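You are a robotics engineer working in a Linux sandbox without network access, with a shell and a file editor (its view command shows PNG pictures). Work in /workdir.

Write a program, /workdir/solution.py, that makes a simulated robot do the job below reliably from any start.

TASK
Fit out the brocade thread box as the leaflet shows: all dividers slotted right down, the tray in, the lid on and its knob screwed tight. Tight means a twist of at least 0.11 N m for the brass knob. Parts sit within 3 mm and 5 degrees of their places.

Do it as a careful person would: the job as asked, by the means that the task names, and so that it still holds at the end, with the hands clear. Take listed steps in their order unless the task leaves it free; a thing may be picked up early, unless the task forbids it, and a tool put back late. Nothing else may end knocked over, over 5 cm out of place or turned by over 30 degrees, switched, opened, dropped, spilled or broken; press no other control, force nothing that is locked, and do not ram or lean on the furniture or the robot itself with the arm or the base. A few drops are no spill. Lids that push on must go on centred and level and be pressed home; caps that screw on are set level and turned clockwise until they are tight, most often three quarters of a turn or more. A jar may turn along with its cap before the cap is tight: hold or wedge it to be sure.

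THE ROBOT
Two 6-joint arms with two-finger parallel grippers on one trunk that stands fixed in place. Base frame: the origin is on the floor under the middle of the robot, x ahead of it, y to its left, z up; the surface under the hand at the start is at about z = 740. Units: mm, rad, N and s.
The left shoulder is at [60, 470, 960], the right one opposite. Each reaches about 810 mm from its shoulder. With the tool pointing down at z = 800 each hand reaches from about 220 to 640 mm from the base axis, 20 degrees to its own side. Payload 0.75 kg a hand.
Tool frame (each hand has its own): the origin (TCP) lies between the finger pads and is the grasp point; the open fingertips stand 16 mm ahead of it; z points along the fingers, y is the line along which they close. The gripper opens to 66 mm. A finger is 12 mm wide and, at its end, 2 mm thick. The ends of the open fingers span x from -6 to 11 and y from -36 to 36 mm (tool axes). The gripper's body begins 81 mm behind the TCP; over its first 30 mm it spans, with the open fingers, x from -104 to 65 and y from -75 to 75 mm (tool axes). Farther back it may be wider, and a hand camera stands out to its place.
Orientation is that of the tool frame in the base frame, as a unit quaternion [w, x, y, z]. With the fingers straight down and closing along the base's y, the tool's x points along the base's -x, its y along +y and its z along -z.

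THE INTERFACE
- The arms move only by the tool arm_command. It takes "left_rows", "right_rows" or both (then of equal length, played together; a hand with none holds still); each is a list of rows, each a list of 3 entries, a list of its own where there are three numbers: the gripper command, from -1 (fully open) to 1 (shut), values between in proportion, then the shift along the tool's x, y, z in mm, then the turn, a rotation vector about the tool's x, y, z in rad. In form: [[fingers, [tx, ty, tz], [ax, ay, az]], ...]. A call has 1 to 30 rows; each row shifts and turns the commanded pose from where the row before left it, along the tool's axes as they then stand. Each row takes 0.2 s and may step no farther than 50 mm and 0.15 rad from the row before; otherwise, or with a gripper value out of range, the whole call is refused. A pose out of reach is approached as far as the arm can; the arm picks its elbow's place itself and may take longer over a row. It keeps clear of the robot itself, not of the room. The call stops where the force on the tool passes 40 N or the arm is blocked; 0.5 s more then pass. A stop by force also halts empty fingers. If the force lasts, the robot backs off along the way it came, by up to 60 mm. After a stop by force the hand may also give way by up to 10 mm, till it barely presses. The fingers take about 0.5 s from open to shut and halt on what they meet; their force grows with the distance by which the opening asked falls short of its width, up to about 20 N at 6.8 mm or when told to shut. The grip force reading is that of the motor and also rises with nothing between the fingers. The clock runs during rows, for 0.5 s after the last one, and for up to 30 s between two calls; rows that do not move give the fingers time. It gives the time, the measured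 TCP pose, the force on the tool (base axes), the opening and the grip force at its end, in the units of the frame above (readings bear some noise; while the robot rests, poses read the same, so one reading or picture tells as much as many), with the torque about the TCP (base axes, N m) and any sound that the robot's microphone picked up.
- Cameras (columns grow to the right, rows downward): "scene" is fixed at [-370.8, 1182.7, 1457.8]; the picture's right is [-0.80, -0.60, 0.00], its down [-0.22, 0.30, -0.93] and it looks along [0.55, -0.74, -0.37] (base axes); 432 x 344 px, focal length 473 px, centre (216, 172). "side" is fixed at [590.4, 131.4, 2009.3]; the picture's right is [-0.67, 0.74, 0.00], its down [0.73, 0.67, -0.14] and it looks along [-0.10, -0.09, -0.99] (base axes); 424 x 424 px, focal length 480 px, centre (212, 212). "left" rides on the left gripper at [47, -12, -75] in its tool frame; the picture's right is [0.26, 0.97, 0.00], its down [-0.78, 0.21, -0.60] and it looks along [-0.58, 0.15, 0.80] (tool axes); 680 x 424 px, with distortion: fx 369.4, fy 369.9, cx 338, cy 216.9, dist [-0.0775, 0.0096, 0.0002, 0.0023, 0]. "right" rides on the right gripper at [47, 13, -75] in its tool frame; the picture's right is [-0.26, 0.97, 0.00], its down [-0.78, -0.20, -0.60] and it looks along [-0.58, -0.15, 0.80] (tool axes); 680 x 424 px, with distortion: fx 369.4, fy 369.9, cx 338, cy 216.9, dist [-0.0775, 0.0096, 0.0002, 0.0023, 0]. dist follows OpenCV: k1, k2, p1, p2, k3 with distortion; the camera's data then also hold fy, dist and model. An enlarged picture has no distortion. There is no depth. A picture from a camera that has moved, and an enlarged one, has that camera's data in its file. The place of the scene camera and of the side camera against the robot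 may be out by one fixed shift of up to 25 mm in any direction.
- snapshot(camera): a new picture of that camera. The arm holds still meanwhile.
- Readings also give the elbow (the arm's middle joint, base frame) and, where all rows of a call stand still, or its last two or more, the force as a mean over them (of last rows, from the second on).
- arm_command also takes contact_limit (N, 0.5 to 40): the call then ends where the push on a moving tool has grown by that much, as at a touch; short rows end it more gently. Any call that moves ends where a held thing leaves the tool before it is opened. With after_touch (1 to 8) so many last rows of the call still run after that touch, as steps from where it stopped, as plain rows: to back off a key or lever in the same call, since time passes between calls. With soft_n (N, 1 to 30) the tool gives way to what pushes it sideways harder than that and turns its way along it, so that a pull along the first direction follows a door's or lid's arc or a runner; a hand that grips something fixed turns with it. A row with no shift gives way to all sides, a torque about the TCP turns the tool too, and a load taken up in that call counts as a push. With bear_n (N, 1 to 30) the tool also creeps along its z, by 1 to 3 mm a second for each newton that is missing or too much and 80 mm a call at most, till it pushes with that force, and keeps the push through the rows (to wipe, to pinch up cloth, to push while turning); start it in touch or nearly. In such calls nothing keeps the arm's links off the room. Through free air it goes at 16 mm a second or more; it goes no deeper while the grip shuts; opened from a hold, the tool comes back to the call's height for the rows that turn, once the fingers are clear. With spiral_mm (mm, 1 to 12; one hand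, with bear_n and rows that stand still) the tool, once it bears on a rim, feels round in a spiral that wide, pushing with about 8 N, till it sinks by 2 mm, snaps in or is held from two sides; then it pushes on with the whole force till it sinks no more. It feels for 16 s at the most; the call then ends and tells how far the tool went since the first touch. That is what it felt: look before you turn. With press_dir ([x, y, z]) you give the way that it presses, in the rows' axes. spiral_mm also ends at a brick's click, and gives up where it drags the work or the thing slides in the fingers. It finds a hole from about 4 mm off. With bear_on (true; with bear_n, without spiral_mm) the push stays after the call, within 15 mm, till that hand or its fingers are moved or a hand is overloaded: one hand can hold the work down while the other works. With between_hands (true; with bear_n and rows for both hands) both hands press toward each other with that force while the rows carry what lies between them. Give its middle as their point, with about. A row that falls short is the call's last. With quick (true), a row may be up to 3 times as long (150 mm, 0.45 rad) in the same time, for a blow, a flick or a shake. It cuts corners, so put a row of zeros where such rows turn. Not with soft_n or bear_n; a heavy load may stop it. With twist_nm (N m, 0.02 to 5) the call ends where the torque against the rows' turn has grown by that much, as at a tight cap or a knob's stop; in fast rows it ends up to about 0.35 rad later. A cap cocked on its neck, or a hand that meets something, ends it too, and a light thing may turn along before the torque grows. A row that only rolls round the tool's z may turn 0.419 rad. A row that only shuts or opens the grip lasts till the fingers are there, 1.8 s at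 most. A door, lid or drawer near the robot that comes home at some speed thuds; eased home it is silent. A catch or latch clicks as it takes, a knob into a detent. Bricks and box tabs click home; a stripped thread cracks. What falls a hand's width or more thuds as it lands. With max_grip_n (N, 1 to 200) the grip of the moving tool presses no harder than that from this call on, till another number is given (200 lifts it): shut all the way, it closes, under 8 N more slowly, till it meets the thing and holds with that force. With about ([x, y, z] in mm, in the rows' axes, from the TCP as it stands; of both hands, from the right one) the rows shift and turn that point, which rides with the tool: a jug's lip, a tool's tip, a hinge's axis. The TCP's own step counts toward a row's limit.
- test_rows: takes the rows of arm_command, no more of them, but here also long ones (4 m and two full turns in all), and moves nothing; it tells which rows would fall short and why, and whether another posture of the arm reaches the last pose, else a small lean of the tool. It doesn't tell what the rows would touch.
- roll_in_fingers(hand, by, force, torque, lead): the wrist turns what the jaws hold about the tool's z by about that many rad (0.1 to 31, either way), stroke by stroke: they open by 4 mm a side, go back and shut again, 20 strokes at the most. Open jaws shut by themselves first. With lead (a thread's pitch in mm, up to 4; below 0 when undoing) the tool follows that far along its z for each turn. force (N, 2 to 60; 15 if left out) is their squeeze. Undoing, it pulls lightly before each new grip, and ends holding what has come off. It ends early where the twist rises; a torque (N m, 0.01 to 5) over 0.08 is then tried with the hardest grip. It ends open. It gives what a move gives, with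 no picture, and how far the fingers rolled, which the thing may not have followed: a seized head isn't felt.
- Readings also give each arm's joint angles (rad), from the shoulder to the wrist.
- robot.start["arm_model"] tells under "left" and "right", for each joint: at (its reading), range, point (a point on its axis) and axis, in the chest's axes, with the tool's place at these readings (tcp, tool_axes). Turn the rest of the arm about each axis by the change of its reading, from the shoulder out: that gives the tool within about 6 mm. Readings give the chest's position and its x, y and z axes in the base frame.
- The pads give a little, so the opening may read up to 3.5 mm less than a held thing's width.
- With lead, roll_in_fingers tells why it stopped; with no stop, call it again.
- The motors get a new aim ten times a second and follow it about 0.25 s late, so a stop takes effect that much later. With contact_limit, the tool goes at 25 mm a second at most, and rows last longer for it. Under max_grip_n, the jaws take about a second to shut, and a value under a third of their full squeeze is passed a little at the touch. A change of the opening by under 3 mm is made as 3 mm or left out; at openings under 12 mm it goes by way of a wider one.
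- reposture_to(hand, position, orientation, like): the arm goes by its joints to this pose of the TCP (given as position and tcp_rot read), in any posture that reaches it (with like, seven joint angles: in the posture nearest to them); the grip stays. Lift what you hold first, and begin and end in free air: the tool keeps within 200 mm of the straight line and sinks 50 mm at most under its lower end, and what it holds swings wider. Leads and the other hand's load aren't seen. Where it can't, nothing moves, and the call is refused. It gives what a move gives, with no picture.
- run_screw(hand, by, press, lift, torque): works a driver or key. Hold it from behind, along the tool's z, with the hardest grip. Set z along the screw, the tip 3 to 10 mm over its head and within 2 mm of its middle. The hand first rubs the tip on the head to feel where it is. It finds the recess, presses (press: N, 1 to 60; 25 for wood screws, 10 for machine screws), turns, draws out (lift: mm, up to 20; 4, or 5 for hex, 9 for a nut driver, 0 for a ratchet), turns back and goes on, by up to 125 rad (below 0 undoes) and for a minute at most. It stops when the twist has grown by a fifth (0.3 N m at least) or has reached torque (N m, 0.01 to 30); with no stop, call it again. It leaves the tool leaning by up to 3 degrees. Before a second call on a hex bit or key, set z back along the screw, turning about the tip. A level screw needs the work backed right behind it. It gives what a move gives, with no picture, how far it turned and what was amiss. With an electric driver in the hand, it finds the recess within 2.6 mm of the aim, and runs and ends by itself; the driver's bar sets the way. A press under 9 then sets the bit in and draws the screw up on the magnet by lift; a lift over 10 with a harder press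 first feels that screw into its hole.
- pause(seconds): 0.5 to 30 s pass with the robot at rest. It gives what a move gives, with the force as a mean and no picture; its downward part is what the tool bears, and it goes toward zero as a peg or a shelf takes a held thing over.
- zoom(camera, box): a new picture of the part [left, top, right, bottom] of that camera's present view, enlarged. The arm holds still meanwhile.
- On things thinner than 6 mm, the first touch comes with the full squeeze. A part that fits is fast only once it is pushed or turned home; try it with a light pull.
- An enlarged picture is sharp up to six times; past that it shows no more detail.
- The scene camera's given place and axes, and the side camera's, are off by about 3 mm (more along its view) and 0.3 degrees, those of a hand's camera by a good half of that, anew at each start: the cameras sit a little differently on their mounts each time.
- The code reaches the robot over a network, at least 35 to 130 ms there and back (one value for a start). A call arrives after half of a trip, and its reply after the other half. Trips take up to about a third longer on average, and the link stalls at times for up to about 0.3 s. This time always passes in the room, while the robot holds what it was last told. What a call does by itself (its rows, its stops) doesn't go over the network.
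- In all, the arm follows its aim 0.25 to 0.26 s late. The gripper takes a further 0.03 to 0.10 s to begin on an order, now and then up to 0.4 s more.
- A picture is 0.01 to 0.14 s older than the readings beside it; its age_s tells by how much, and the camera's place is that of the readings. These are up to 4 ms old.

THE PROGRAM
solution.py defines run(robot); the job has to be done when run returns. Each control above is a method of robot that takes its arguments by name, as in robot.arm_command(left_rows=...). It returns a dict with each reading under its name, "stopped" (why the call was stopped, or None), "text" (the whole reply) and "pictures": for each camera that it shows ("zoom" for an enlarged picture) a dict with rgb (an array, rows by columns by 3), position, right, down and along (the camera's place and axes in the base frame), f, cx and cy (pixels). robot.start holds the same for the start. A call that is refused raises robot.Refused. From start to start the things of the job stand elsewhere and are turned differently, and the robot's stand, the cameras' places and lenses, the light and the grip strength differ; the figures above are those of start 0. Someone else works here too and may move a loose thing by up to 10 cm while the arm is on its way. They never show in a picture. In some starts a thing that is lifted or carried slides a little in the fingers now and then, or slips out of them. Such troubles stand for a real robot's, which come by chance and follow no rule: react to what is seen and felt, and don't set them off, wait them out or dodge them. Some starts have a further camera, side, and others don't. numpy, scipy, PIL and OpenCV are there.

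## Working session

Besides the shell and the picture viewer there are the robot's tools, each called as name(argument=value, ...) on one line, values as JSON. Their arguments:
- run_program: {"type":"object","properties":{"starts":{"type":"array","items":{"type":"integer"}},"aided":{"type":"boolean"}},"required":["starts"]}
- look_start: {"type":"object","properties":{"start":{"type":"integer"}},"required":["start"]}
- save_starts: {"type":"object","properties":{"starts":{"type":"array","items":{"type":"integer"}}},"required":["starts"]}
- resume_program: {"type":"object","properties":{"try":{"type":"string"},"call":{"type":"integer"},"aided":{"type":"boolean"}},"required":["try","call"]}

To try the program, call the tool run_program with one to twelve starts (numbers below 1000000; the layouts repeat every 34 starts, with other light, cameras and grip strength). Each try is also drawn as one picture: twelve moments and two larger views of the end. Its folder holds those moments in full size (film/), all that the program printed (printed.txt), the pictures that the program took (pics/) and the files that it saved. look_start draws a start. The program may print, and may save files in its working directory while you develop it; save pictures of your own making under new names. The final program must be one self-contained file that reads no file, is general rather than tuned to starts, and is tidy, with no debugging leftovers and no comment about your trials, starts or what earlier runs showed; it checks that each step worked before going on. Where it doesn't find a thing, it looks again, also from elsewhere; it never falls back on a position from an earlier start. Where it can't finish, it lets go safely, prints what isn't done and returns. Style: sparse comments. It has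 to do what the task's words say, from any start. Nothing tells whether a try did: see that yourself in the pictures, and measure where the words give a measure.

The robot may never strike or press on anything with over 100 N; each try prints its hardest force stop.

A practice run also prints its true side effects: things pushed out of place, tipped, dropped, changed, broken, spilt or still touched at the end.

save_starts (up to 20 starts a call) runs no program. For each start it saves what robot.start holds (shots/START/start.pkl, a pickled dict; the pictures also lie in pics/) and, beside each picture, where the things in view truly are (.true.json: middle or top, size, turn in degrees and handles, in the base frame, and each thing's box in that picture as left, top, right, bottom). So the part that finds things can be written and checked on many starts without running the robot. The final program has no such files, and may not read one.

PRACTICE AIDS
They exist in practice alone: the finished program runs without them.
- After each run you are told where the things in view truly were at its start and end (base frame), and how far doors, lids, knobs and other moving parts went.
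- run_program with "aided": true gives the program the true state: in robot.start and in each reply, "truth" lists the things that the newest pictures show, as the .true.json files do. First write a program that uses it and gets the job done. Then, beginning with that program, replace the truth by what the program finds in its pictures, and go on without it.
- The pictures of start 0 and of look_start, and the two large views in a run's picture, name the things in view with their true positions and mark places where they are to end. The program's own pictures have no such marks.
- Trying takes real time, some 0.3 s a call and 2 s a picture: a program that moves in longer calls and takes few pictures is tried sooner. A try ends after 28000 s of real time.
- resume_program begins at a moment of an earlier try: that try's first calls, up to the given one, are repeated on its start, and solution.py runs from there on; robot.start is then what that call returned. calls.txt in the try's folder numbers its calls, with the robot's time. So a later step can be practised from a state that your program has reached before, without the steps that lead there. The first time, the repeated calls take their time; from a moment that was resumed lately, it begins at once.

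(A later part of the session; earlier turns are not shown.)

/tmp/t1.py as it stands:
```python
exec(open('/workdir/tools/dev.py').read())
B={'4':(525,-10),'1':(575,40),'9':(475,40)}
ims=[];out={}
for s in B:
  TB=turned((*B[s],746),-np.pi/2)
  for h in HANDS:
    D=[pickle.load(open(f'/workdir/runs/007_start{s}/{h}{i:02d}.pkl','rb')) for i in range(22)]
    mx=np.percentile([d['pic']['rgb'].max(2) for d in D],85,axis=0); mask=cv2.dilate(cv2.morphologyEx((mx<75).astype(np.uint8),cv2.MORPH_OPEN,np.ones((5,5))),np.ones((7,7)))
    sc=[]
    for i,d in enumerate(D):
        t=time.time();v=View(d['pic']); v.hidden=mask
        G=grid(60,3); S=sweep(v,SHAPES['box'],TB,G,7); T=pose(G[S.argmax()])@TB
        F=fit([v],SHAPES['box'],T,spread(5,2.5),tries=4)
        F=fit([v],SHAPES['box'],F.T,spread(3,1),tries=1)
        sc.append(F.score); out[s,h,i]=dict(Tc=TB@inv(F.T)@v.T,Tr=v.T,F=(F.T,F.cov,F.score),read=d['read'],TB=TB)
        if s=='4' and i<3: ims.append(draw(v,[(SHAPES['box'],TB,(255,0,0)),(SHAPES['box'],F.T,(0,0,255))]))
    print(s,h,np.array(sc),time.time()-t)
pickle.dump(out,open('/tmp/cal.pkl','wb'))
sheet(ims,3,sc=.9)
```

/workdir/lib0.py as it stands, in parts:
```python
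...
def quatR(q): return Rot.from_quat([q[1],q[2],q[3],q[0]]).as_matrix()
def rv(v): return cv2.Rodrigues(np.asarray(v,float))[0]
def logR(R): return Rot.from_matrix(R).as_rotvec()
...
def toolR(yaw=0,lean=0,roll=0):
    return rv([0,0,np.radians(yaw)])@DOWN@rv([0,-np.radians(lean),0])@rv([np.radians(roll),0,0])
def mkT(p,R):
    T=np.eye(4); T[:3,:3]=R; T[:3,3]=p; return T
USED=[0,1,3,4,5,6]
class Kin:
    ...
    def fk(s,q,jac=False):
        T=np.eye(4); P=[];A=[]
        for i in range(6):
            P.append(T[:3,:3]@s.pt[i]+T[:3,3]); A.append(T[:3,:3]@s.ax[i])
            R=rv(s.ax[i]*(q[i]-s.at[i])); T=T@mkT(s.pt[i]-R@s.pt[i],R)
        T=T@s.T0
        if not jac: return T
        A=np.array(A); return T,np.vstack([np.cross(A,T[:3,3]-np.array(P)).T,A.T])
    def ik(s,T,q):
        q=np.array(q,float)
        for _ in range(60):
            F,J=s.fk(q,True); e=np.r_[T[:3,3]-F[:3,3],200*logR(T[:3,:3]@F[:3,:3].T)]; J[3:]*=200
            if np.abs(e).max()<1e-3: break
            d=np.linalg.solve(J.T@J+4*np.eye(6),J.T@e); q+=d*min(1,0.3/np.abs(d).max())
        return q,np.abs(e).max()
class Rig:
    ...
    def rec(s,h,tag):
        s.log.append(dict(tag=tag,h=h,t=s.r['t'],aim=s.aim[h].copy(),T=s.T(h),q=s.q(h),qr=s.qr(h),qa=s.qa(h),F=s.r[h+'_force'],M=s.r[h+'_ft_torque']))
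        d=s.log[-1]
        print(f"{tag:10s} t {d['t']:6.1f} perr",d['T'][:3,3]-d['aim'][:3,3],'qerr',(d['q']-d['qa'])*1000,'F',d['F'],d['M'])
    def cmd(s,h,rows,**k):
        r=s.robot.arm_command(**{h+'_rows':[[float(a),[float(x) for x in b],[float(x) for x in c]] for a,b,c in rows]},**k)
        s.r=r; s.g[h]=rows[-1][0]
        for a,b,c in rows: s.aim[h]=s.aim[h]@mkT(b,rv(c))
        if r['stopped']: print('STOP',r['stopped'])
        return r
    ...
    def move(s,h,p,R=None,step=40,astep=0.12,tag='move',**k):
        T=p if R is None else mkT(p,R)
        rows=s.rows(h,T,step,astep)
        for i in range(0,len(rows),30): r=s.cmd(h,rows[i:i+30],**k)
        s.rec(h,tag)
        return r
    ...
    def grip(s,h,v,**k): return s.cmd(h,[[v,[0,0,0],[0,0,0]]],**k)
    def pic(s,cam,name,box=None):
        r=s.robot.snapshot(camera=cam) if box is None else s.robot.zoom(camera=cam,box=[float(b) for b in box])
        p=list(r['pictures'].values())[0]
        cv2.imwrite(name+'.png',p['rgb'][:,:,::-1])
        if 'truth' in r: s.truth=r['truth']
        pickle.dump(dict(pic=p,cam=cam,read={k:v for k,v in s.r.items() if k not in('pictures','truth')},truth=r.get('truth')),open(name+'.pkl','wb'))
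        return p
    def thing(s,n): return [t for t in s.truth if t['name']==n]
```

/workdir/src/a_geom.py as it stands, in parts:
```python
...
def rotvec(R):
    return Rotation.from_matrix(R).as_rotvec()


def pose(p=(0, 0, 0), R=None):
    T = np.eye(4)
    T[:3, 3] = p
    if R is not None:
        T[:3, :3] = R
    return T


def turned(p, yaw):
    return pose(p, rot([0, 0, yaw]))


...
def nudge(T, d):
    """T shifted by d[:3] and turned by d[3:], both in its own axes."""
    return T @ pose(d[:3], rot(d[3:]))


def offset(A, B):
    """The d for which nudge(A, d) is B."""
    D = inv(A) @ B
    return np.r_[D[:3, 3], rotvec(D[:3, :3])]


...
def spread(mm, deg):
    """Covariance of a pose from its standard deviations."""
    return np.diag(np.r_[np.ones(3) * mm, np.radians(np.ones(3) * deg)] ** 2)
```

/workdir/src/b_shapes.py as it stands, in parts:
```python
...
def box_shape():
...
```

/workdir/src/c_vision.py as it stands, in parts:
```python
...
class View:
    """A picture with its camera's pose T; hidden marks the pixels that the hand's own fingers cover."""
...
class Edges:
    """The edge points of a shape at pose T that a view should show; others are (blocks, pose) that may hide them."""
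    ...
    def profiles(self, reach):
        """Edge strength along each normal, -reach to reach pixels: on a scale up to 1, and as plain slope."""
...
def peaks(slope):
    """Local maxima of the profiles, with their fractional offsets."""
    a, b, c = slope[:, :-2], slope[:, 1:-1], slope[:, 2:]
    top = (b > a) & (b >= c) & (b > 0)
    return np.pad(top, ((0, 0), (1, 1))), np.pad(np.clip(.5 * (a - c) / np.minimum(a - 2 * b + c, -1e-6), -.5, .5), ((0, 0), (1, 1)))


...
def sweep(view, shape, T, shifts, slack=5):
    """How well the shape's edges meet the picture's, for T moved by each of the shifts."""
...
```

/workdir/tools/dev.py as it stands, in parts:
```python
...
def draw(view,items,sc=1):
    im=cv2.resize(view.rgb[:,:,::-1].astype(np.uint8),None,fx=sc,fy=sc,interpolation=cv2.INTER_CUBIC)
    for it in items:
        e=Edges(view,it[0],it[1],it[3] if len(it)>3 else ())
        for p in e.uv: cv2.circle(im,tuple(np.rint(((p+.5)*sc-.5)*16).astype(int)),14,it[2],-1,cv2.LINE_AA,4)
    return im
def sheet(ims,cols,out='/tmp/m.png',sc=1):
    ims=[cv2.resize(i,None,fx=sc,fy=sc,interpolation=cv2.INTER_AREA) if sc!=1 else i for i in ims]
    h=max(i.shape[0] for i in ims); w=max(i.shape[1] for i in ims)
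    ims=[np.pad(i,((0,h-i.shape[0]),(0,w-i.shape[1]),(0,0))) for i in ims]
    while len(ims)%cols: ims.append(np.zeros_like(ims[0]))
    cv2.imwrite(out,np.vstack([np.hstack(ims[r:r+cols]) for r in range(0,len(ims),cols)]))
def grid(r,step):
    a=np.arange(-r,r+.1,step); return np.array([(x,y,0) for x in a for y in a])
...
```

View /tmp/m.png

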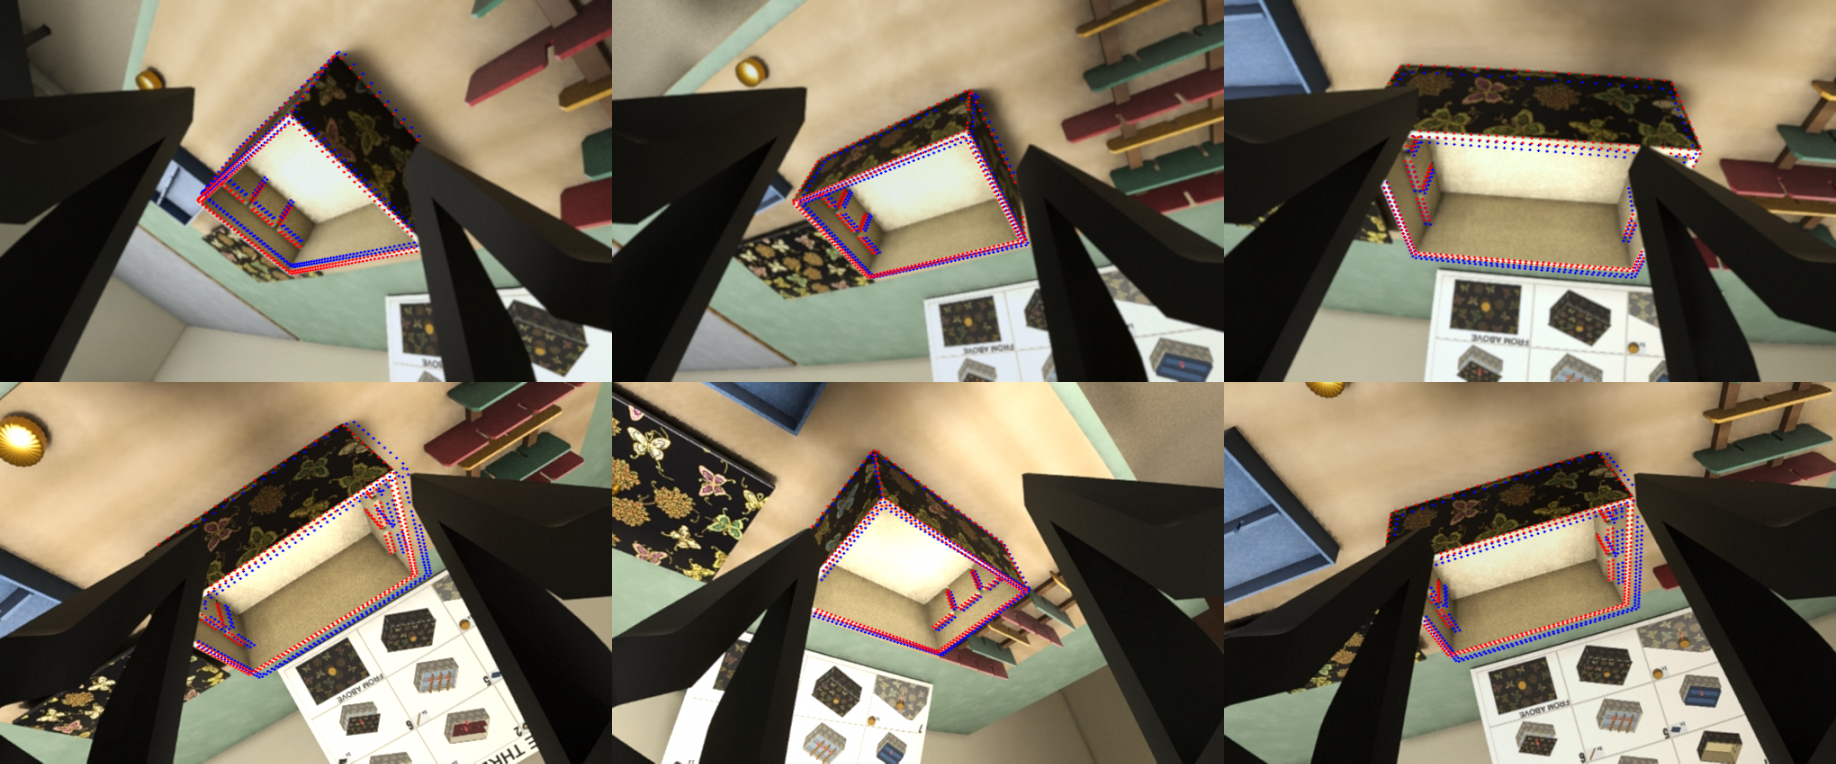

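```bash
cd /workdir; cat >> tools/dev.py <<'E'
def residuals(view,shape,T,others=(),gate=2.5):
    e=Edges(view,shape,T,others); strength,slope=e.profiles(7); top,frac=peaks(slope); where=np.arange(-7,8)+frac
    merit=top*strength*np.exp(-.5*(where/gate)**2); k=merit.argmax(1); r=np.arange(len(k))
    return e,where[r,k],merit[r,k]
def geomfit(items,make,params,iters=4):
    # items: [view,T,others]; make(dict)->shape with same point count
    names=list(params); n=len(names)
    for it in range(iters):
        S=make(params); dP=[]
        for k in names:
            q=dict(params); q[k]+=1e-3; dP.append((make(q).points-S.points)*1e3)
        H=np.eye(n)*.05; b=np.zeros(n); keep=[]; rs=[]
        for v,T,o in items:
            e,m,w=residuals(v,S,T,o,2.5 if it<2 else 1.3)
            idx=[np.abs(S.points-p).sum(1).argmin() for p in e.points]
            G=np.stack([(e.J[:,:3]*d[idx]).sum(1) for d in dP],1); w=w*e.weights
            A=(e.J.T*w)@e.J+np.linalg.inv(spread(5,2)); C=(e.J.T*w)@G; Ai=np.linalg.inv(A); g=e.J.T@(w*m)
            H+=(G.T*w)@G-C.T@Ai@C; b+=G.T@(w*m)-C.T@Ai@g; keep.append((Ai,C,g)); rs.append(np.sqrt((w*m*m).sum()/w.sum()))
        x=np.linalg.solve(H,b)
        for i,(Ai,C,g) in enumerate(keep): items[i][1]=nudge(items[i][1],Ai@(g-C@x))
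        for k,d in zip(names,x): params[k]+=d
        print({k:round(v,2) for k,v in params.items()},'rms',np.mean(rs).round(2))
    print('sd',np.sqrt(np.diag(np.linalg.inv(H))))
E
cat > /tmp/t2.py <<'E'
exec(open('/workdir/tools/dev.py').read())
out=pickle.load(open('/tmp/cal.pkl','rb'))
items=[]
for (s,h,i),o in out.items():
    if i%2 or o['F'][2]<.65: continue
    v=View(pickle.load(open(f'/workdir/runs/007_start{s}/{h}{i:02d}.pkl','rb'))['pic']); v.hidden=(cv2.blur(v.rgb.max(2),(15,15))<0).astype(np.uint8)
    items.append([v,o['F'][0],()])
def make(p):
    global WALL,LEDGE,LINER,LONG_AT,SLOT,BOX
    WALL,LEDGE,LINER,SLOT=p['wall'],p['ledge'],p['liner'],p['slot']; LONG_AT=(-p['g'],p['g']); BOX=np.array([200,p['w'],p['h']])
    return box_shape()
geomfit(items,make,dict(wall=4.01,ledge=46.1,liner=5,slot=4,g=22.01,w=140,h=78.01),6)
TB=turned((475,90,746),-np.pi/2); items=[];ims=[]
for n in ('groove','groove2'):
    v=View(pickle.load(open(f'/workdir/runs/006_start28/{n}.pkl','rb'))['pic']); v.hidden=cv2.dilate(cv2.morphologyEx((v.smooth.max(2)<40).astype(np.uint8),cv2.MORPH_OPEN,np.ones((9,9))),np.ones((9,9)))
    S=box_shape(); G=grid(40,2); T=pose(G[sweep(v,S,TB,G,7).argmax()])@TB
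    F=fit([v],S,T,spread(5,2.5),tries=4); z=View(pickle.load(open(f'/workdir/runs/006_start28/{n}z.pkl','rb'))['pic'])
    print(F.score); ims+=[draw(v,[(S,F.T,(0,0,255))]),draw(z,[(S,F.T,(0,0,255))])]
sheet(ims,2)
E
python3 /tmp/t2.py
cat > /tmp/t3.py <<'E'
exec(open('/workdir/tools/dev.py').read())
out=pickle.load(open('/tmp/cal.pkl','rb'))
for s in ('4','1','9'):
  for h in HANDS:
    print(s,h)
    for i in range(0,22,4):
        o=out[s,h,i]; D=o['Tc']@inv(o['Tr'])
        print('  q',np.array(o['read'][h+'_joint angles'])[[0,1,3,4,5,6]],'dp',o['Tc'][:3,3]-o['Tr'][:3,3],'dr',np.degrees(rotvec(D[:3,:3])))
E
python3 /tmp/t3.py
```

```text
{'wall': np.float64(4.95), 'ledge': np.float64(44.03), 'liner': np.float64(4.9), 'slot': np.float64(4.02), 'g': np.float64(21.5), 'w': np.float64(140.05), 'h': np.float64(77.3)} rms 0.87
{'wall': np.float64(5.08), 'ledge': np.float64(43.86), 'liner': np.float64(4.96), 'slot': np.float64(4.06), 'g': np.float64(21.46), 'w': np.float64(139.9), 'h': np.float64(77.28)} rms 0.57
{'wall': np.float64(5.19), 'ledge': np.float64(43.87), 'liner': np.float64(4.97), 'slot': np.float64(4.12), 'g': np.float64(21.45), 'w': np.float64(139.83), 'h': np.float64(77.33)} rms 0.34
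{'wall': np.float64(5.21), 'ledge': np.float64(43.89), 'liner': np.float64(4.98), 'slot': np.float64(4.12), 'g': np.float64(21.45), 'w': np.float64(139.82), 'h': np.float64(77.36)} rms 0.32
{'wall': np.float64(5.23), 'ledge': np.float64(43.92), 'liner': np.float64(4.98), 'slot': np.float64(4.12), 'g': np.float64(21.45), 'w': np.float64(139.84), 'h': np.float64(77.41)} rms 0.31
{'wall': np.float64(5.23), 'ledge': np.float64(43.94), 'liner': np.float64(4.98), 'slot': np.float64(4.12), 'g': np.float64(21.45), 'w': np.float64(139.85), 'h': np.float64(77.43)} rms 0.31
sd [0.02 0.09 0.04 0.09 0.04 0.06 0.08]
0.8683990441205508
0.8187690509005123
4 left
  q [ 0.43  0.49  1.45  0.58  1.2  -0.89] dp [ 1.05 -2.7  -3.55] dr [ 0.95 -0.28 -0.56]
  q [ 0.55  0.65  1.19  0.33  1.17 -1.08] dp [ 0.21 -3.68 -2.88] dr [ 0.87 -0.62 -0.29]
  q [ 1.04  0.55  1.48 -0.3   0.76  1.  ] dp [ 0.4  -5.14 -3.48] dr [ 0.83 -1.51 -0.07]
  q [ 0.64  0.73  0.7  -0.01  1.66 -1.12] dp [-0.71 -1.93 -1.76] dr [ 0.73 -0.91  0.35]
  q [0.79 0.57 0.84 0.25 1.68 0.38] dp [ 1.88 -1.24 -3.3 ] dr [ 0.91 -0.72  0.26]
  q [ 0.6   0.4   1.41  0.12  1.15 -0.95] dp [ 1.16 -2.4  -3.12] dr [ 0.74 -0.7  -0.24]
4 right
  q [ 1.06  0.55  1.28 -0.21  0.94  1.38] dp [-5.12  1.18  4.41] dr [ 0.36 -0.96  1.42]
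  q [ 0.54  0.71  0.74  0.09  1.65 -1.24] dp [-1.41  0.89  3.55] dr [-0.7  -1.22  0.61]
  q [0.82 0.05 1.83 0.24 0.92 0.22] dp [-1.73 -1.87  0.59] dr [ 0.05 -1.21  1.34]
  q [ 1.02  0.38  1.64 -0.17  0.71  0.95] dp [-6.21  2.09  1.29] dr [ 0.12 -1.55  1.37]
  q [ 0.76  0.51  1.43 -0.02  0.91 -0.51] dp [-1.18  1.09  1.7 ] dr [-0.16 -1.21  1.41]
  q [0.99 0.44 1.3  0.02 1.14 0.9 ] dp [-3.57 -1.96  3.63] dr [ 0.53 -1.05  1.32]
1 left
  q [ 0.33  0.5   1.44  0.57  1.2  -0.89] dp [  4.89 -25.14  -3.02] dr [-0.61 -2.23  0.14]
  q [ 0.45  0.65  1.19  0.33  1.16 -1.09] dp [ 0.7  -1.27 -1.52] dr [-2.07 -1.24 -1.03]
  q [ 0.94  0.56  1.46 -0.3   0.76  1.  ] dp [ 0.33 -1.11 -1.86] dr [-0.49 -0.35 -0.94]
  q [ 0.53  0.74  0.67 -0.01  1.67 -1.12] dp [-2.56 -0.56 -3.11] dr [-1.91 -0.67 -2.03]
  q [0.68 0.57 0.85 0.25 1.67 0.38] dp [ 0.71  3.11 -0.38] dr [-2.42 -0.27 -1.95]
  q [ 0.5   0.41  1.4   0.11  1.15 -0.95] dp [ 0.17 -1.81 -2.2 ] dr [-1.7  -0.81 -1.29]
1 right
  q [ 1.03  0.89  0.67 -0.16  1.21  1.28] dp [ 1.43  5.55 -0.04] dr [-1.6  -0.25 -2.97]
  q [0.81 0.29 1.52 0.23 1.   0.24] dp [ 1.71  1.   -1.34] dr [-1.79  0.35 -1.42]
  q [ 0.54  0.6   0.98  0.38  1.51 -0.42] dp [-0.33  3.23  0.24] dr [-2.61  0.5  -1.85]
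  q [0.96 0.73 0.77 0.02 1.37 0.88] dp [1.43 2.2  0.09] dr [-1.82 -0.21 -2.46]
  q [ 0.96  0.49  1.29 -0.01  0.97  0.71] dp [ 1.53  0.39 -0.51] dr [-1.36 -0.08 -1.76]
  q [0.92 0.47 1.17 0.08 1.2  0.62] dp [ 1.19  1.6  -0.52] dr [-1.8  -0.13 -2.11]
9 left
  q [ 0.37  0.29  1.76  0.59  1.13 -1.01] dp [  2.43  27.29 -10.78] dr [-0.56  3.04  1.37]
  q [ 1.02  0.5   1.4  -0.13  1.1   0.85] dp [ 6.49 -4.    5.81] dr [1.12 0.57 4.12]
  q [ 0.94  0.43  1.55 -0.18  1.01  0.22] dp [-0.42 -2.83 -0.64] dr [ 0.79 -1.16  3.73]
  q [0.73 0.81 0.94 0.33 1.39 0.51] dp [ 1.38 -5.14 -0.51] dr [3.62 0.82 3.9 ]
  q [ 0.81  0.58  1.14 -0.09  1.48 -0.48] dp [-2.67 -2.02  0.42] dr [ 1.73 -1.77  4.42]
  q [ 0.61  0.4   1.26 -0.01  1.43 -1.14] dp [-3.71 -0.54  2.54] dr [ 1.95 -0.62  4.57]
9 right
  q [ 0.67  0.52  1.3   0.23  1.19 -0.92] dp [-1.34 -1.73 -0.32] dr [ 1.52  1.51 -2.17]
  q [ 0.61  0.44  1.22  0.29  1.52 -0.64] dp [-2.06 -1.02  1.73] dr [ 1.07  1.23 -1.95]
  q [0.99 0.25 1.64 0.09 0.93 0.38] dp [ 0.43 -0.49  0.49] dr [ 1.31  1.76 -2.18]
  q [ 0.68  0.41  1.5   0.23  1.04 -0.88] dp [-1.68 -1.18 -0.51] dr [ 1.45  1.34 -2.27]
  q [0.97 0.48 1.4  0.1  1.   0.44] dp [1.   0.85 2.83] dr [ 1.09  1.95 -2.38]
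  q [ 0.68  0.55  1.22  0.12  1.19 -1.17] dp [-1.49 -2.6  -1.05] dr [ 1.63  1.49 -2.19]
```

View /tmp/m.png

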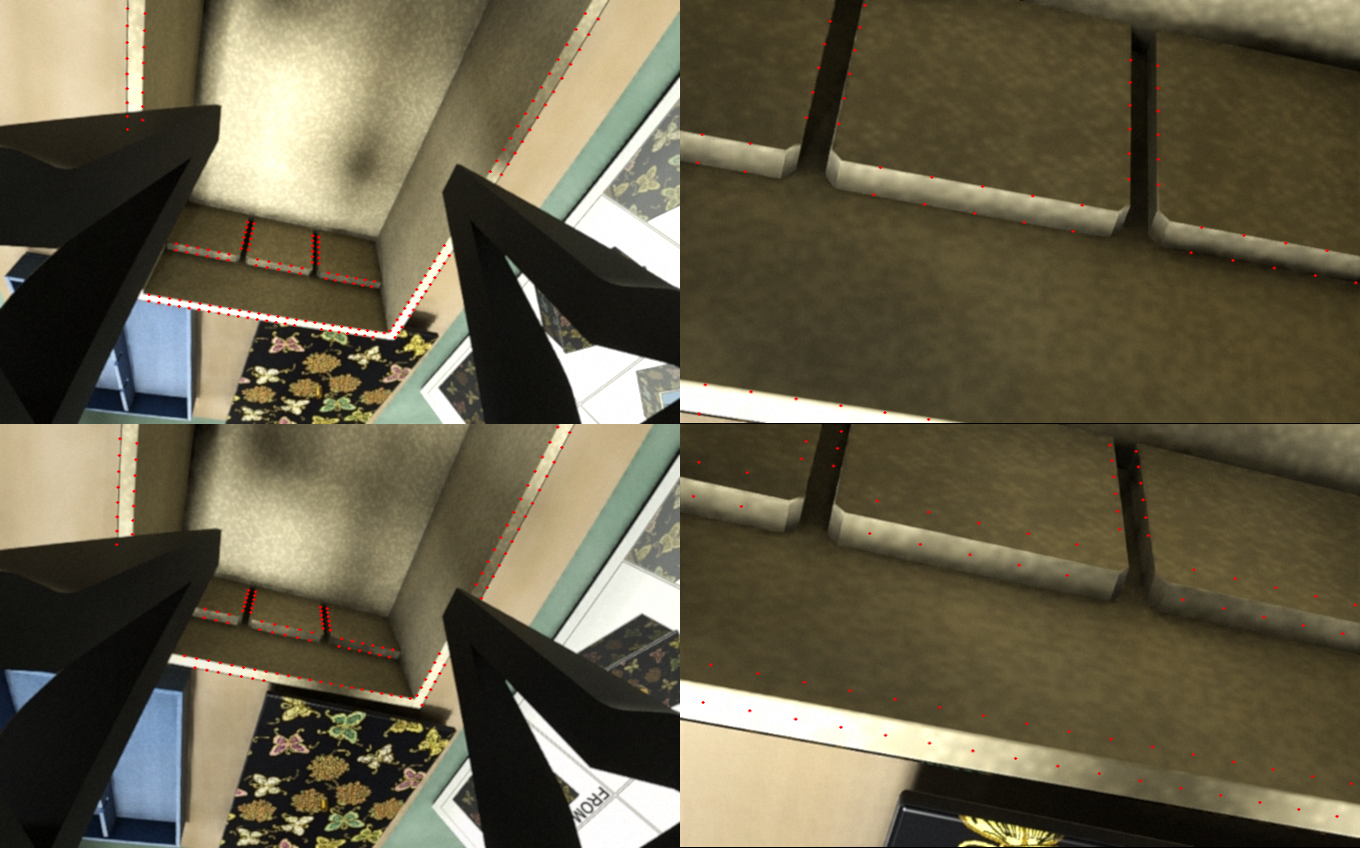

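```bash
cd /workdir; sed -i 's/^WALL, FLOOR, LEDGE, LINER = .*/WALL, FLOOR, LEDGE, LINER = 5., 4., 44., 5./; s/^LONG_AT, CROSS_AT, LOW_AT = .*/LONG_AT, CROSS_AT, LOW_AT = (-21.5, 21.5), (-47.5, 0., 47.5), (-46., 0., 46.)/; s/^TRAY_WALL, TRAY_FLOOR, SPINE_TOP = .*/TRAY_WALL, TRAY_FLOOR, SPINE_TOP = 3., 3., 24./' src/b_shapes.py; python3 /tmp/t1.py | cut -c1-150
cat > /tmp/t4.py <<'E'
exec(open('/workdir/tools/dev.py').read())
from lib0 import Kin,USED,quatR
from scipy.optimize import least_squares
out=pickle.load(open('/tmp/cal.pkl','rb'))
def grav(K,q):
    T,J=K.fk(q,True); return J[2]/500  # lever of vertical load
for s in ('4','1','9'):
  st=pickle.load(open(f'/workdir/shots/{s}/start.pkl','rb'))
  for h in HANDS:
    K=Kin(st,h); O=[out[s,h,i] for i in range(22) if out[s,h,i]['F'][2]>.6]
    C=np.mean([inv(pose(o['read'][h+'_position'],quatR(o['read'][h+'_tcp_rot'])))@o['Tr'] for o in O],axis=0); u,_,v=np.linalg.svd(C[:3,:3]); C[:3,:3]=u@v
    Q=[K.ik(o['Tr']@inv(C),np.array(o['read'][h+'_joint angles'])[USED])[0] for o in O]
    def pred(x,q,mode):
        dq=x[:6].copy()
        if 'g' in mode: dq+=x[12:18]*grav(K,q)
        if 's' in mode: dq+=x[18:24]*(q-np.mean(Q,0))
        return nudge(K.fk(q+dq),np.r_[x[6:9]*100,x[9:12]])@C
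    def res(x,mode):
        return np.array([offset(pred(x,q,mode)@inv(C),o['Tc']@inv(C))*[1,1,1,250,250,250] for q,o in zip(Q,O)])
    for mode in ('','g','gs'):
        r=least_squares(lambda x:np.r_[res(x,mode).ravel(),x*5],np.zeros(24),loss='soft_l1')
        R=res(r.x,mode); x=r.x
        print(s,h,mode.ljust(2),'rms',np.median(np.abs(R),0)*1.48*[1,1,1,.229,.229,.229],'off',np.degrees(x[:6]),'mnt',x[6:9]*100,np.degrees(x[9:12]),'g',np.degrees(x[13:17]),('s',x[18:]*10) if 's' in mode else '')
E
PYTHONPATH=/workdir python3 /tmp/t4.py
```

```text
4 left [0.79 0.79 0.83 0.8  0.82 0.83 0.79 0.74 0.79 0.81 0.8  0.82 0.85 0.8  0.81 0.78 0.79 0.82 0.78 0.86 0.82 0.79] 0.3147909641265869
4 right [0.85 0.82 0.84 0.86 0.89 0.89 0.89 0.88 0.85 0.8  0.85 0.9  0.76 0.85 0.88 0.85 0.91 0.83 0.86 0.8  0.85 0.9 ] 0.2830178737640381
1 left [0.85 0.85 0.87 0.86 0.87 0.88 0.85 0.82 0.84 0.86 0.83 0.84 0.9  0.84 0.86 0.84 0.83 0.8  0.81 0.89 0.85 0.84] 0.26374101638793945
1 right [0.9  0.89 0.92 0.89 0.88 0.91 0.86 0.91 0.9  0.94 0.88 0.91 0.9  0.91 0.91 0.91 0.87 0.92 0.88 0.89 0.89 0.92] 0.2747373580932617
9 left [0.54 0.83 0.87 0.84 0.78 0.61 0.79 0.86 0.81 0.87 0.86 0.81 0.88 0.85 0.82 0.83 0.89 0.87 0.85 0.86 0.88 0.83] 0.28264594078063965
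9 right [0.9  0.82 0.91 0.89 0.89 0.88 0.86 0.89 0.89 0.84 0.88 0.88 0.92 0.91 0.91 0.9  0.89 0.87 0.85 0.89 0.9  0.82] 0.35535335540771484Traceback (most recent call last):
  File "/tmp/t4.py", line 1, in <module>
    exec(open('/workdir/tools/dev.py').read())
    ~~~~^^^^^^^^^^^^^^^^^^^^^^^^^^^^^^^^^^^^^^
  File "<string>", line 2, in <module>
  File "/workdir/src/a_geom.py", line 2, in <module>
    import cv2
ModuleNotFoundError: No module named 'cv2'
```

```bash
cd /workdir; sed -i '1a sys.path.append("/workdir")' tools/dev.py; python3 /tmp/t4.py
```

```text
4 left    rms [0.21 0.42 0.21 0.1  0.07 0.08] off [ 0.49  0.52 -0.62 -1.45  0.29  0.35] mnt [-2.85  0.2   1.67] [-0.17  0.1  -0.35] g [0. 0. 0. 0.] 
4 left g  rms [0.2  0.35 0.27 0.11 0.04 0.08] off [ 0.49  0.66 -1.01 -1.47  0.28  0.35] mnt [-2.76  0.15  1.52] [-0.16  0.12 -0.35] g [ 0.12 -0.61  0.45  0.37] 
4 left gs rms [0.24 0.34 0.16 0.12 0.03 0.06] off [ 0.49 -0.28  0.24 -1.45  0.01  0.35] mnt [-2.25 -0.01 -0.03] [-0.16  0.13 -0.35] g [-0.97  1.4   0.07 -1.5 ] ('s', array([-0.05, -0.08,  0.02,  0.04,  0.06, -0.  ]))
4 right    rms [0.27 0.48 0.4  0.06 0.04 0.06] off [ 0.6  -0.2   0.09 -1.16 -0.64 -0.08] mnt [ 0.63  0.51 -1.24] [-0.18  0.33 -0.08] g [0. 0. 0. 0.] 
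4 right g  rms [0.16 0.39 0.31 0.05 0.06 0.05] off [ 0.6  -0.45  0.25 -1.14 -0.61 -0.08] mnt [ 0.49  0.49 -1.  ] [-0.18  0.3  -0.08] g [-0.21  0.25 -0.92 -0.03] 
4 right gs rms [0.17 0.38 0.37 0.05 0.06 0.03] off [ 0.6  -0.29  0.   -1.12 -0.61 -0.08] mnt [ 0.45  0.51 -1.07] [-0.18  0.31 -0.08] g [-0.04 -0.19 -2.11  0.33] ('s', array([ 0.  ,  0.01, -0.01,  0.08, -0.01,  0.01]))
1 left    rms [0.58 0.66 0.54 0.05 0.09 0.06] off [-0.34 -0.21  0.27  1.63 -0.89 -1.07] mnt [-1.87 -1.07  1.91] [-0.32  0.03  1.07] g [0. 0. 0. 0.] 
1 left g  rms [0.59 0.71 0.24 0.06 0.12 0.04] off [-0.33 -0.87  0.28  1.62 -0.85 -1.06] mnt [-2.06 -0.96  2.15] [-0.3   0.01  1.06] g [-0.58 -0.08 -0.49  0.44] 
1 left gs rms [0.32 0.6  0.32 0.07 0.11 0.03] off [-0.31 -2.13  1.26  1.64 -1.16 -1.06] mnt [-1.63 -1.2   0.47] [-0.27  0.03  1.05] g [-1.94  1.4  -2.37 -1.1 ] ('s', array([-0.05, -0.16, -0.06,  0.13,  0.01,  0.  ]))
1 right    rms [0.46 0.49 0.51 0.04 0.03 0.07] off [ 0.54  0.73 -0.91 -1.94  1.33  1.54] mnt [-3.56 -0.4  -1.18] [0.32 0.08 1.54] g [0. 0. 0. 0.] 
1 right g  rms [0.4  0.42 0.28 0.06 0.04 0.05] off [ 0.53  1.11 -2.51 -1.99  1.41  1.54] mnt [-3.35 -0.26 -1.49] [0.32 0.14 1.54] g [ 0.31 -2.34  0.86  1.8 ] 
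1 right gs rms [0.24 0.4  0.35 0.06 0.04 0.04] off [ 0.53  1.1  -2.42 -1.95  1.62  1.54] mnt [-3.66 -0.5  -0.6 ] [0.37 0.1  1.53] g [ 0.38 -2.18  1.06  2.69] ('s', array([ 0.03,  0.05,  0.04, -0.02, -0.02, -0.  ]))
9 left    rms [0.5  0.67 1.06 0.06 0.07 0.07] off [ 0.55  0.77 -0.81 -2.26  1.19  2.66] mnt [-1.11  0.31 -1.53] [-0.07 -0.02 -2.66] g [0. 0. 0. 0.] 
9 left g  rms [0.34 0.69 0.37 0.08 0.1  0.04] off [ 0.52  1.41 -2.52 -2.26  1.19  2.65] mnt [-0.9   0.05 -2.13] [-0.09 -0.03 -2.65] g [ 0.55 -2.7   0.95  1.23] 
9 left gs rms [0.31 0.52 0.4  0.09 0.08 0.04] off [ 0.54  1.18 -1.7  -2.26  1.24  2.66] mnt [-0.78  0.28 -2.19] [-0.11 -0.04 -2.66] g [ 0.26 -1.22  1.24  1.63] ('s', array([-0.02,  0.02,  0.07, -0.02,  0.02, -0.  ]))
9 right    rms [0.31 0.42 0.25 0.06 0.04 0.07] off [-0.52 -0.01 -0.04  1.56  0.16  0.75] mnt [-0.44  0.4   0.18] [-0.13  0.1   0.75] g [0. 0. 0. 0.] 
9 right g  rms [0.27 0.39 0.29 0.06 0.05 0.06] off [-0.52 -0.09 -0.14  1.57  0.18  0.75] mnt [-0.48  0.38  0.13] [-0.12  0.1   0.75] g [-0.08 -0.18 -0.12  0.45] 
9 right gs rms [0.19 0.29 0.4  0.05 0.04 0.04] off [-0.52 -0.51  0.17  1.55  0.15  0.75] mnt [-0.78  0.35  0.29] [-0.13  0.1   0.75] g [-0.42  0.14 -0.09  0.42] ('s', array([ 0.02, -0.04, -0.02,  0.01, -0.02,  0.01]))
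```

```bash
cd /workdir; sed -i 's/^        print(f"{tag:10s}.*$/        pass/' lib0.py; cat > exp.py <<'E'
def run(robot):
    g=Rig(robot); h='left'; K=g.kin[h]; rng=np.random.default_rng(0)
    g.move('right',[300,-300,1000],toolR(0))
    def corr(T,gain):
        M=g.T(h); A=g.aim[h].copy()
        A[:3,3]+=gain*(T[:3,3]-M[:3,3]); A[:3,:3]=rv(gain*logR(T[:3,:3]@M[:3,:3].T))@A[:3,:3]; return A
    for trial in range(8):
        T=mkT([440+rng.uniform(-20,20),60+rng.uniform(-20,20),880],toolR(-90 if trial%2 else 0,rng.uniform(5,20)))
        U=T.copy(); U[2,3]+=60
        g.move(h,U); g.move(h,T,step=15); g.log[-1].update(goal=T.copy(),tag='first')
        for k in range(6):
            A=corr(T,1 if trial<4 else .6)
            rows=g.rows(h,A)
            if trial in (2,3,6,7): rows+=[[-1,[0,0,0],[0,0,0]]]*3
            g.cmd(h,rows); g.rec(h,'corr'); g.log[-1].update(goal=T.copy())
        for k in range(4):
            A=g.aim[h].copy(); A[2,3]-=5; T[2,3]-=5
            g.move(h,A); g.log[-1].update(goal=T.copy(),tag='down')
    pickle.dump(g.log,open('log.pkl','wb'))
    # is the board loose?
    g.move(h,[400,90,950],toolR(0)); g.grip(h,1); g.move(h,[330,180,850],toolR(0)); g.move(h,[330,180,780],toolR(0))
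    r=g.move(h,[330,180,740],toolR(0),contact_limit=8); print(g.T(h)[:3,3],r['left_force'],r['stopped'])
    r=g.cmd(h,[[1,[0,0,0],[0,0,0]]]*3+[[1,[0,3,0],[0,0,0]]]*6,bear_n=15); print(g.T(h)[:3,3],r['left_force'],r['stopped'])
    g.cmd(h,[[1,[0,0,-30],[0,0,0]]]*2); g.pic('scene','x'); print(g.thing('cartonnage board'))
E
cat lib0.py exp.py > solution.py
```

```text
(no output)
```

run_program(starts=[28], aided=true)

```text
start 28: the program ran to its end; ended at 130 s after 105 calls; force stops 0; side effects: none; picture: runs/008_start28/film.png
truly, at the start (base frame, mm): low divider middle [315.0, 350.0, 757.0], turned -90.0 degrees; cross divider middle [355.0, 350.0, 766.0], turned -90.0 degrees; low divider middle [395.0, 350.0, 757.0], turned -90.0 degrees; cross divider middle [435.0, 350.0, 766.0], turned -90.0 degrees; long divider middle [475.0, 350.0, 766.0], turned -90.0 degrees; low divider middle [515.0, 350.0, 757.0], turned -90.0 degrees; cross divider middle [555.0, 350.0, 766.0], turned -90.0 degrees; long divider middle [595.0, 350.0, 766.0], turned -90.0 degrees; lift-out tray middle [365.0, -170.0, 759.0], turned -87.0 degrees; brocade lid middle [545.0, -170.0, 768.0], turned -92.0 degrees; brass knob middle [286.0, 6.0, 755.0], turned -95.0 degrees; brocade thread box middle [475.0, 90.0, 785.0], turned -90.0 degrees; cartonnage board middle [455.0, 90.0, 749.0], turned -90.0 degrees
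truly, at the end (base frame, mm): low divider middle [315.0, 350.0, 757.0], turned -90.0 degrees; cross divider middle [355.0, 350.0, 766.0], turned -90.0 degrees; low divider middle [395.0, 350.0, 757.0], turned -90.0 degrees; cross divider middle [435.0, 350.0, 766.0], turned -90.0 degrees; long divider middle [475.0, 350.0, 766.0], turned -90.0 degrees; low divider middle [515.0, 350.0, 757.0], turned -90.0 degrees; cross divider middle [555.0, 350.0, 766.0], turned -90.0 degrees; long divider middle [595.0, 350.0, 766.0], turned -90.0 degrees; lift-out tray middle [365.0, -170.0, 759.0], turned -87.0 degrees; brocade lid middle [545.0, -170.0, 768.0], turned -92.0 degrees; brass knob middle [286.0, 6.0, 755.0], turned -95.0 degrees; cartonnage board middle [455.0, 90.0, 749.0], turned -90.0 degrees; brocade thread box middle [475.0, 90.0, 785.0], turned -90.0 degrees
STOP stopped in row 2 (left hand): the force on the tool changed by as much as was asked; the commanded pose now lies on the row's line, as far along as the tool got
[330.9 180.4 763. ] [-0.6, 0.3, -0.3] stopped in row 2 (left hand): the force on the tool changed by as much as was asked; the commanded pose now lies on the row's line, as far along as the tool got
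[332.3 182.1 763. ] [1.5, -7.6, 13.3] None
[{'name': 'cartonnage board', 'centre': [455.0, 90.0, 749.0], 'size': [800.0, 380.0, 18.0], 'yaw': -90.0, 'tilt': 0, 'foot_top_z': [740.0, 758.0]}]
```

```bash
cd /workdir; cat > /tmp/an.py <<'E'
import sys,glob; sys.path.append('/workdir')
from lib0 import *
np.set_printoptions(precision=1,suppress=True)
L=[d for d in pickle.load(open(sorted(glob.glob('/workdir/runs/*'))[-1]+'/log.pkl','rb')) if 'goal' in d]
st=pickle.load(open('/workdir/shots/28/start.pkl','rb')); K=Kin(st,'left')
for d in L:
    qg=K.ik(d['goal'],d['qr'])[0]
    print(f"{d['tag'][0]}",d['T'][:3,3]-d['goal'][:3,3],*np.round((d['qr']-qg)*1000).astype(int),'|',*np.round((d['qa']-qg)*1000).astype(int))
E
python3 /tmp/an.py
```

```text
f [ 3.4 -0.4  3.3] -1 13 -35 -5 24 -1 | 0 0 0 0 0 0
c [ -0.3   3.  -10.9] -1 11 14 -5 -11 2 | 2 -12 33 7 -23 2
c [ -2.1   2.5 -11.6] -1 11 16 2 -8 -3 | 3 -23 19 13 -13 -1
c [-0.6 -0.5 -0.1] 0 -1 0 5 -1 -3 | 3 -34 0 12 -4 0
c [ 0.9 -0.9  2.8] 0 -1 -9 0 4 -1 | 4 -33 -1 6 -3 4
c [ 0.2 -1.2  3.5] 2 -1 -10 -2 6 1 | 4 -32 6 6 -5 4
c [-0.6 -0.4 -0.1] 2 -3 4 0 -4 1 | 2 -30 14 9 -9 2
d [-0.6 -1.   3.6] 2 -6 0 0 1 0 | 2 -31 14 10 -10 2
d [-0.7 -0.7  4.8] 2 -10 4 0 -2 -1 | 2 -31 15 10 -10 2
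d [ 0.5 -2.5 10. ] 2 -15 -4 1 1 -2 | 2 -32 16 10 -11 1
d [ 0.5 -2.2 11.7] 2 -19 -1 1 0 -3 | 2 -32 17 10 -11 1
f [1.7 0.2 3.5] 3 -1 -14 -14 16 11 | 0 0 0 0 0 0
c [ 0.4 -0.8  0.4] 1 2 -5 -2 4 1 | -1 1 13 15 -13 -12
c [-0.3 -0.  -1.2] 1 2 0 -1 0 -3 | -2 -1 19 17 -16 -12
c [-0.9  0.6 -3.7] 1 2 9 -1 -9 -3 | -3 -3 19 19 -15 -11
c [-1.4  0.8 -3.8] 1 2 9 3 -5 -3 | -4 -6 10 19 -6 -8
c [-0.9  1.5 -2.7] -2 2 4 6 4 -3 | -4 -8 1 15 1 -3
c [1.  0.7 0. ] -2 2 -5 -1 5 -1 | -1 -11 -4 8 -1 0
d [2.6 0.1 5.4] -2 -4 -11 -4 10 3 | -1 -11 -4 8 -1 0
d [ 3.9 -1.3 10.4] -2 -11 -17 -4 12 5 | -1 -11 -3 8 -1 0
d [ 4.2 -1.6 11.2] -2 -11 -18 -5 12 5 | -1 -12 -3 8 -1 0
d [ 4.5 -1.6 10.8] -2 -9 -18 -4 11 4 | -1 -12 -2 8 -1 -1
f [ 2.2 -0.7  4.2] 0 4 -19 -5 15 -2 | 0 0 0 0 0 0
c [ 0.2  1.5 -3. ] 0 4 5 -7 -4 5 | 0 -3 19 6 -16 1
c [-1.4 -0.2 -3.5] 0 4 5 7 -6 -5 | -1 -6 14 14 -13 -6
c [-1.   0.3 -2.4] 0 4 2 3 1 0 | 0 -8 7 7 -6 2
c [-0.2  0.9 -2.1] 0 4 2 -2 -1 2 | 0 -13 8 4 -10 3
c [-0.5  0.5 -2. ] 0 4 2 0 -1 2 | 0 -16 7 7 -11 1
c [ 0.   0.2 -1.7] 0 4 0 0 -3 2 | 0 -18 4 6 -10 2
d [ 1.6 -1.6  3.6] 0 -2 -6 -1 -4 2 | 0 -18 4 6 -10 2
d [ 2.3 -2.4  7.7] 0 -9 -8 -1 -1 1 | 0 -18 5 6 -10 2
d [ 2.2 -2.5 10.5] 0 -15 -7 0 1 1 | 0 -19 5 6 -10 2
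d [ 2.8 -3.  12.8] 0 -19 -7 0 -1 1 | 0 -19 6 6 -11 2
f [ 1.3 -0.4  2.1] 3 4 -16 -13 11 7 | 0 0 0 0 0 0
c [ 0.1  0.3 -2.1] 0 4 -1 1 0 -4 | -3 -4 15 13 -10 -8
c [ 0.1  0.4 -2.3] -2 4 -1 1 0 -4 | -2 -7 14 11 -8 -5
c [-0.   0.7 -2.9] -2 4 1 0 -1 -4 | -1 -10 12 9 -6 -2
c [-0.3  1.1 -4.4] 0 4 8 0 -5 3 | 0 -14 10 9 -4 4
c [-0.4  1.2 -2. ] 0 4 -1 0 6 5 | 1 -19 3 7 0 2
c [-0.4  1.  -1.6] 0 4 -2 0 6 2 | 2 -22 4 8 -4 -2
d [ 0.6 -0.   3.7] 0 0 -10 0 11 2 | 2 -23 5 8 -5 -2
d [ 1.9 -1.4  8.3] 0 -6 -17 0 13 3 | 2 -23 6 8 -5 -2
d [ 2.3 -1.8 11.3] 0 -11 -18 0 14 4 | 2 -24 6 8 -6 -2
d [ 2.7 -2.1 13. ] 0 -14 -17 -1 12 1 | 2 -24 7 8 -6 -2
f [1.3 1.3 2.2] 0 -4 0 -9 2 -1 | 0 0 0 0 0 0
c [1.1 1.4 0. ] 0 0 0 -9 2 3 | 0 1 2 5 -3 -1
c [-0.1  0.6 -1.8] 0 3 0 0 2 3 | 0 2 0 11 -3 -3
c [-0.1  0.5 -1.9] 0 3 0 0 2 3 | 0 -1 1 11 -5 -3
c [ 0.2  0.7 -1.8] 0 3 0 -2 2 1 | 1 -4 3 11 -7 -4
c [-0.4 -0.5 -1.9] 0 3 0 5 -1 -6 | 1 -6 5 12 -9 -5
c [-0.1 -0.9 -1.9] 0 3 0 5 -5 -4 | 1 -9 5 10 -9 -2
d [ 0.5 -1.7  2.4] 0 -2 -6 4 1 -6 | 1 -9 6 10 -9 -2
d [ 0.5 -1.9  5.5] 0 -7 -6 5 1 -5 | 1 -9 6 10 -9 -2
d [ 0.9 -2.5  6.4] 0 -7 -9 6 2 -6 | 1 -9 6 10 -9 -2
d [ 0.6 -1.5  5.8] 0 -8 -2 5 0 -4 | 1 -9 6 10 -9 -2
f [ 1.6 -0.4  4.2] 2 0 -16 -16 17 11 | 0 0 0 0 0 0
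c [ 0.2 -0.7  1. ] 2 1 -4 -5 3 2 | -2 0 10 9 -10 -6
c [-0.6  0.2 -1. ] 2 1 1 -3 -1 2 | -3 -1 13 12 -12 -6
c [ 0.3  1.2 -1.1] -1 1 1 -3 -1 -1 | -4 -2 13 14 -13 -8
c [ 0.3  1.2 -1.2] -1 1 1 -3 -1 -1 | -4 -2 13 17 -14 -7
c [ 0.1 -0.1 -2.2] -1 1 6 3 -10 -1 | -3 -3 12 19 -14 -7
c [ 0.1 -0.1 -2.3] -1 1 6 3 -10 -1 | -3 -4 9 17 -9 -7
d [-0.1  0.2  0.6] -1 -5 6 4 -5 -3 | -3 -4 9 17 -9 -8
d [-0.1  0.3  3.5] -1 -11 8 5 -5 -3 | -3 -4 9 17 -9 -8
d [ 0.5 -0.   3.1] -1 -8 6 3 -7 -2 | -3 -4 9 18 -9 -8
d [ 0.9 -0.4  3.6] -1 -6 1 4 -3 -2 | -3 -4 9 18 -9 -9
f [1.4 0.9 3.5] -1 -2 -5 -6 7 -1 | 0 0 0 0 0 0
c [1.6 0.6 0. ] -1 3 -3 -6 0 -1 | 0 1 4 4 -5 1
c [ 0.3  0.3 -0.9] 3 3 -1 -6 0 4 | 1 0 7 8 -6 2
c [-1.4 -0.3 -2.5] 3 3 2 2 0 4 | 0 -2 8 12 -7 0
c [-1.4 -0.3 -2.6] 3 3 2 2 0 2 | -1 -4 7 11 -7 -2
c [-1.1  0.2 -2.7] 1 3 2 -1 2 2 | -2 -6 6 9 -7 -2
c [-0.9 -0.  -2.7] 1 3 2 1 0 2 | -3 -9 7 9 -9 -3
d [-0.2 -1.   0.7] 1 -2 0 1 -2 1 | -3 -9 7 9 -9 -3
d [ 0.4 -1.6  4.3] 1 -7 -2 1 -2 0 | -3 -9 7 9 -9 -3
d [ 0.6 -1.9  6.7] 1 -10 -4 0 0 -1 | -3 -10 7 9 -10 -4
d [ 0.4 -1.3  5.6] 1 -12 2 0 -3 -2 | -3 -10 7 9 -10 -4
f [ 1.  -0.6  2.5] 5 -1 -10 -18 7 14 | 0 0 0 0 0 0
c [-0.1 -0.9 -0.1] 3 1 -2 -9 -2 6 | -3 1 4 11 -2 -8
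c [-0.1  1.1 -1.3] 0 3 -2 -6 4 0 | -6 1 4 16 0 -11
c [ 0.3 -0.4 -1.6] -2 5 -3 7 2 -3 | -6 -1 6 21 -3 -13
c [ 0.   0.6 -2.7] -2 5 0 5 0 -5 | -5 -4 9 17 -5 -11
c [ 0.1  0.7 -2.8] -2 5 0 5 0 -5 | -3 -8 9 13 -5 -8
c [-0.2  1.3 -3. ] -2 5 0 3 2 -5 | -2 -12 10 11 -7 -7
d [0.4 0.9 2.5] -2 -1 -7 1 11 -2 | -2 -12 10 11 -7 -7
d [ 2.4 -0.1  7.2] -2 -7 -12 -2 11 1 | -2 -12 11 11 -7 -8
d [2.2 0.6 6.9] -2 -10 -6 -4 8 1 | -2 -12 11 11 -7 -8
d [2.1 0.8 6.2] -2 -8 -7 -6 8 0 | -2 -12 11 12 -7 -8
```

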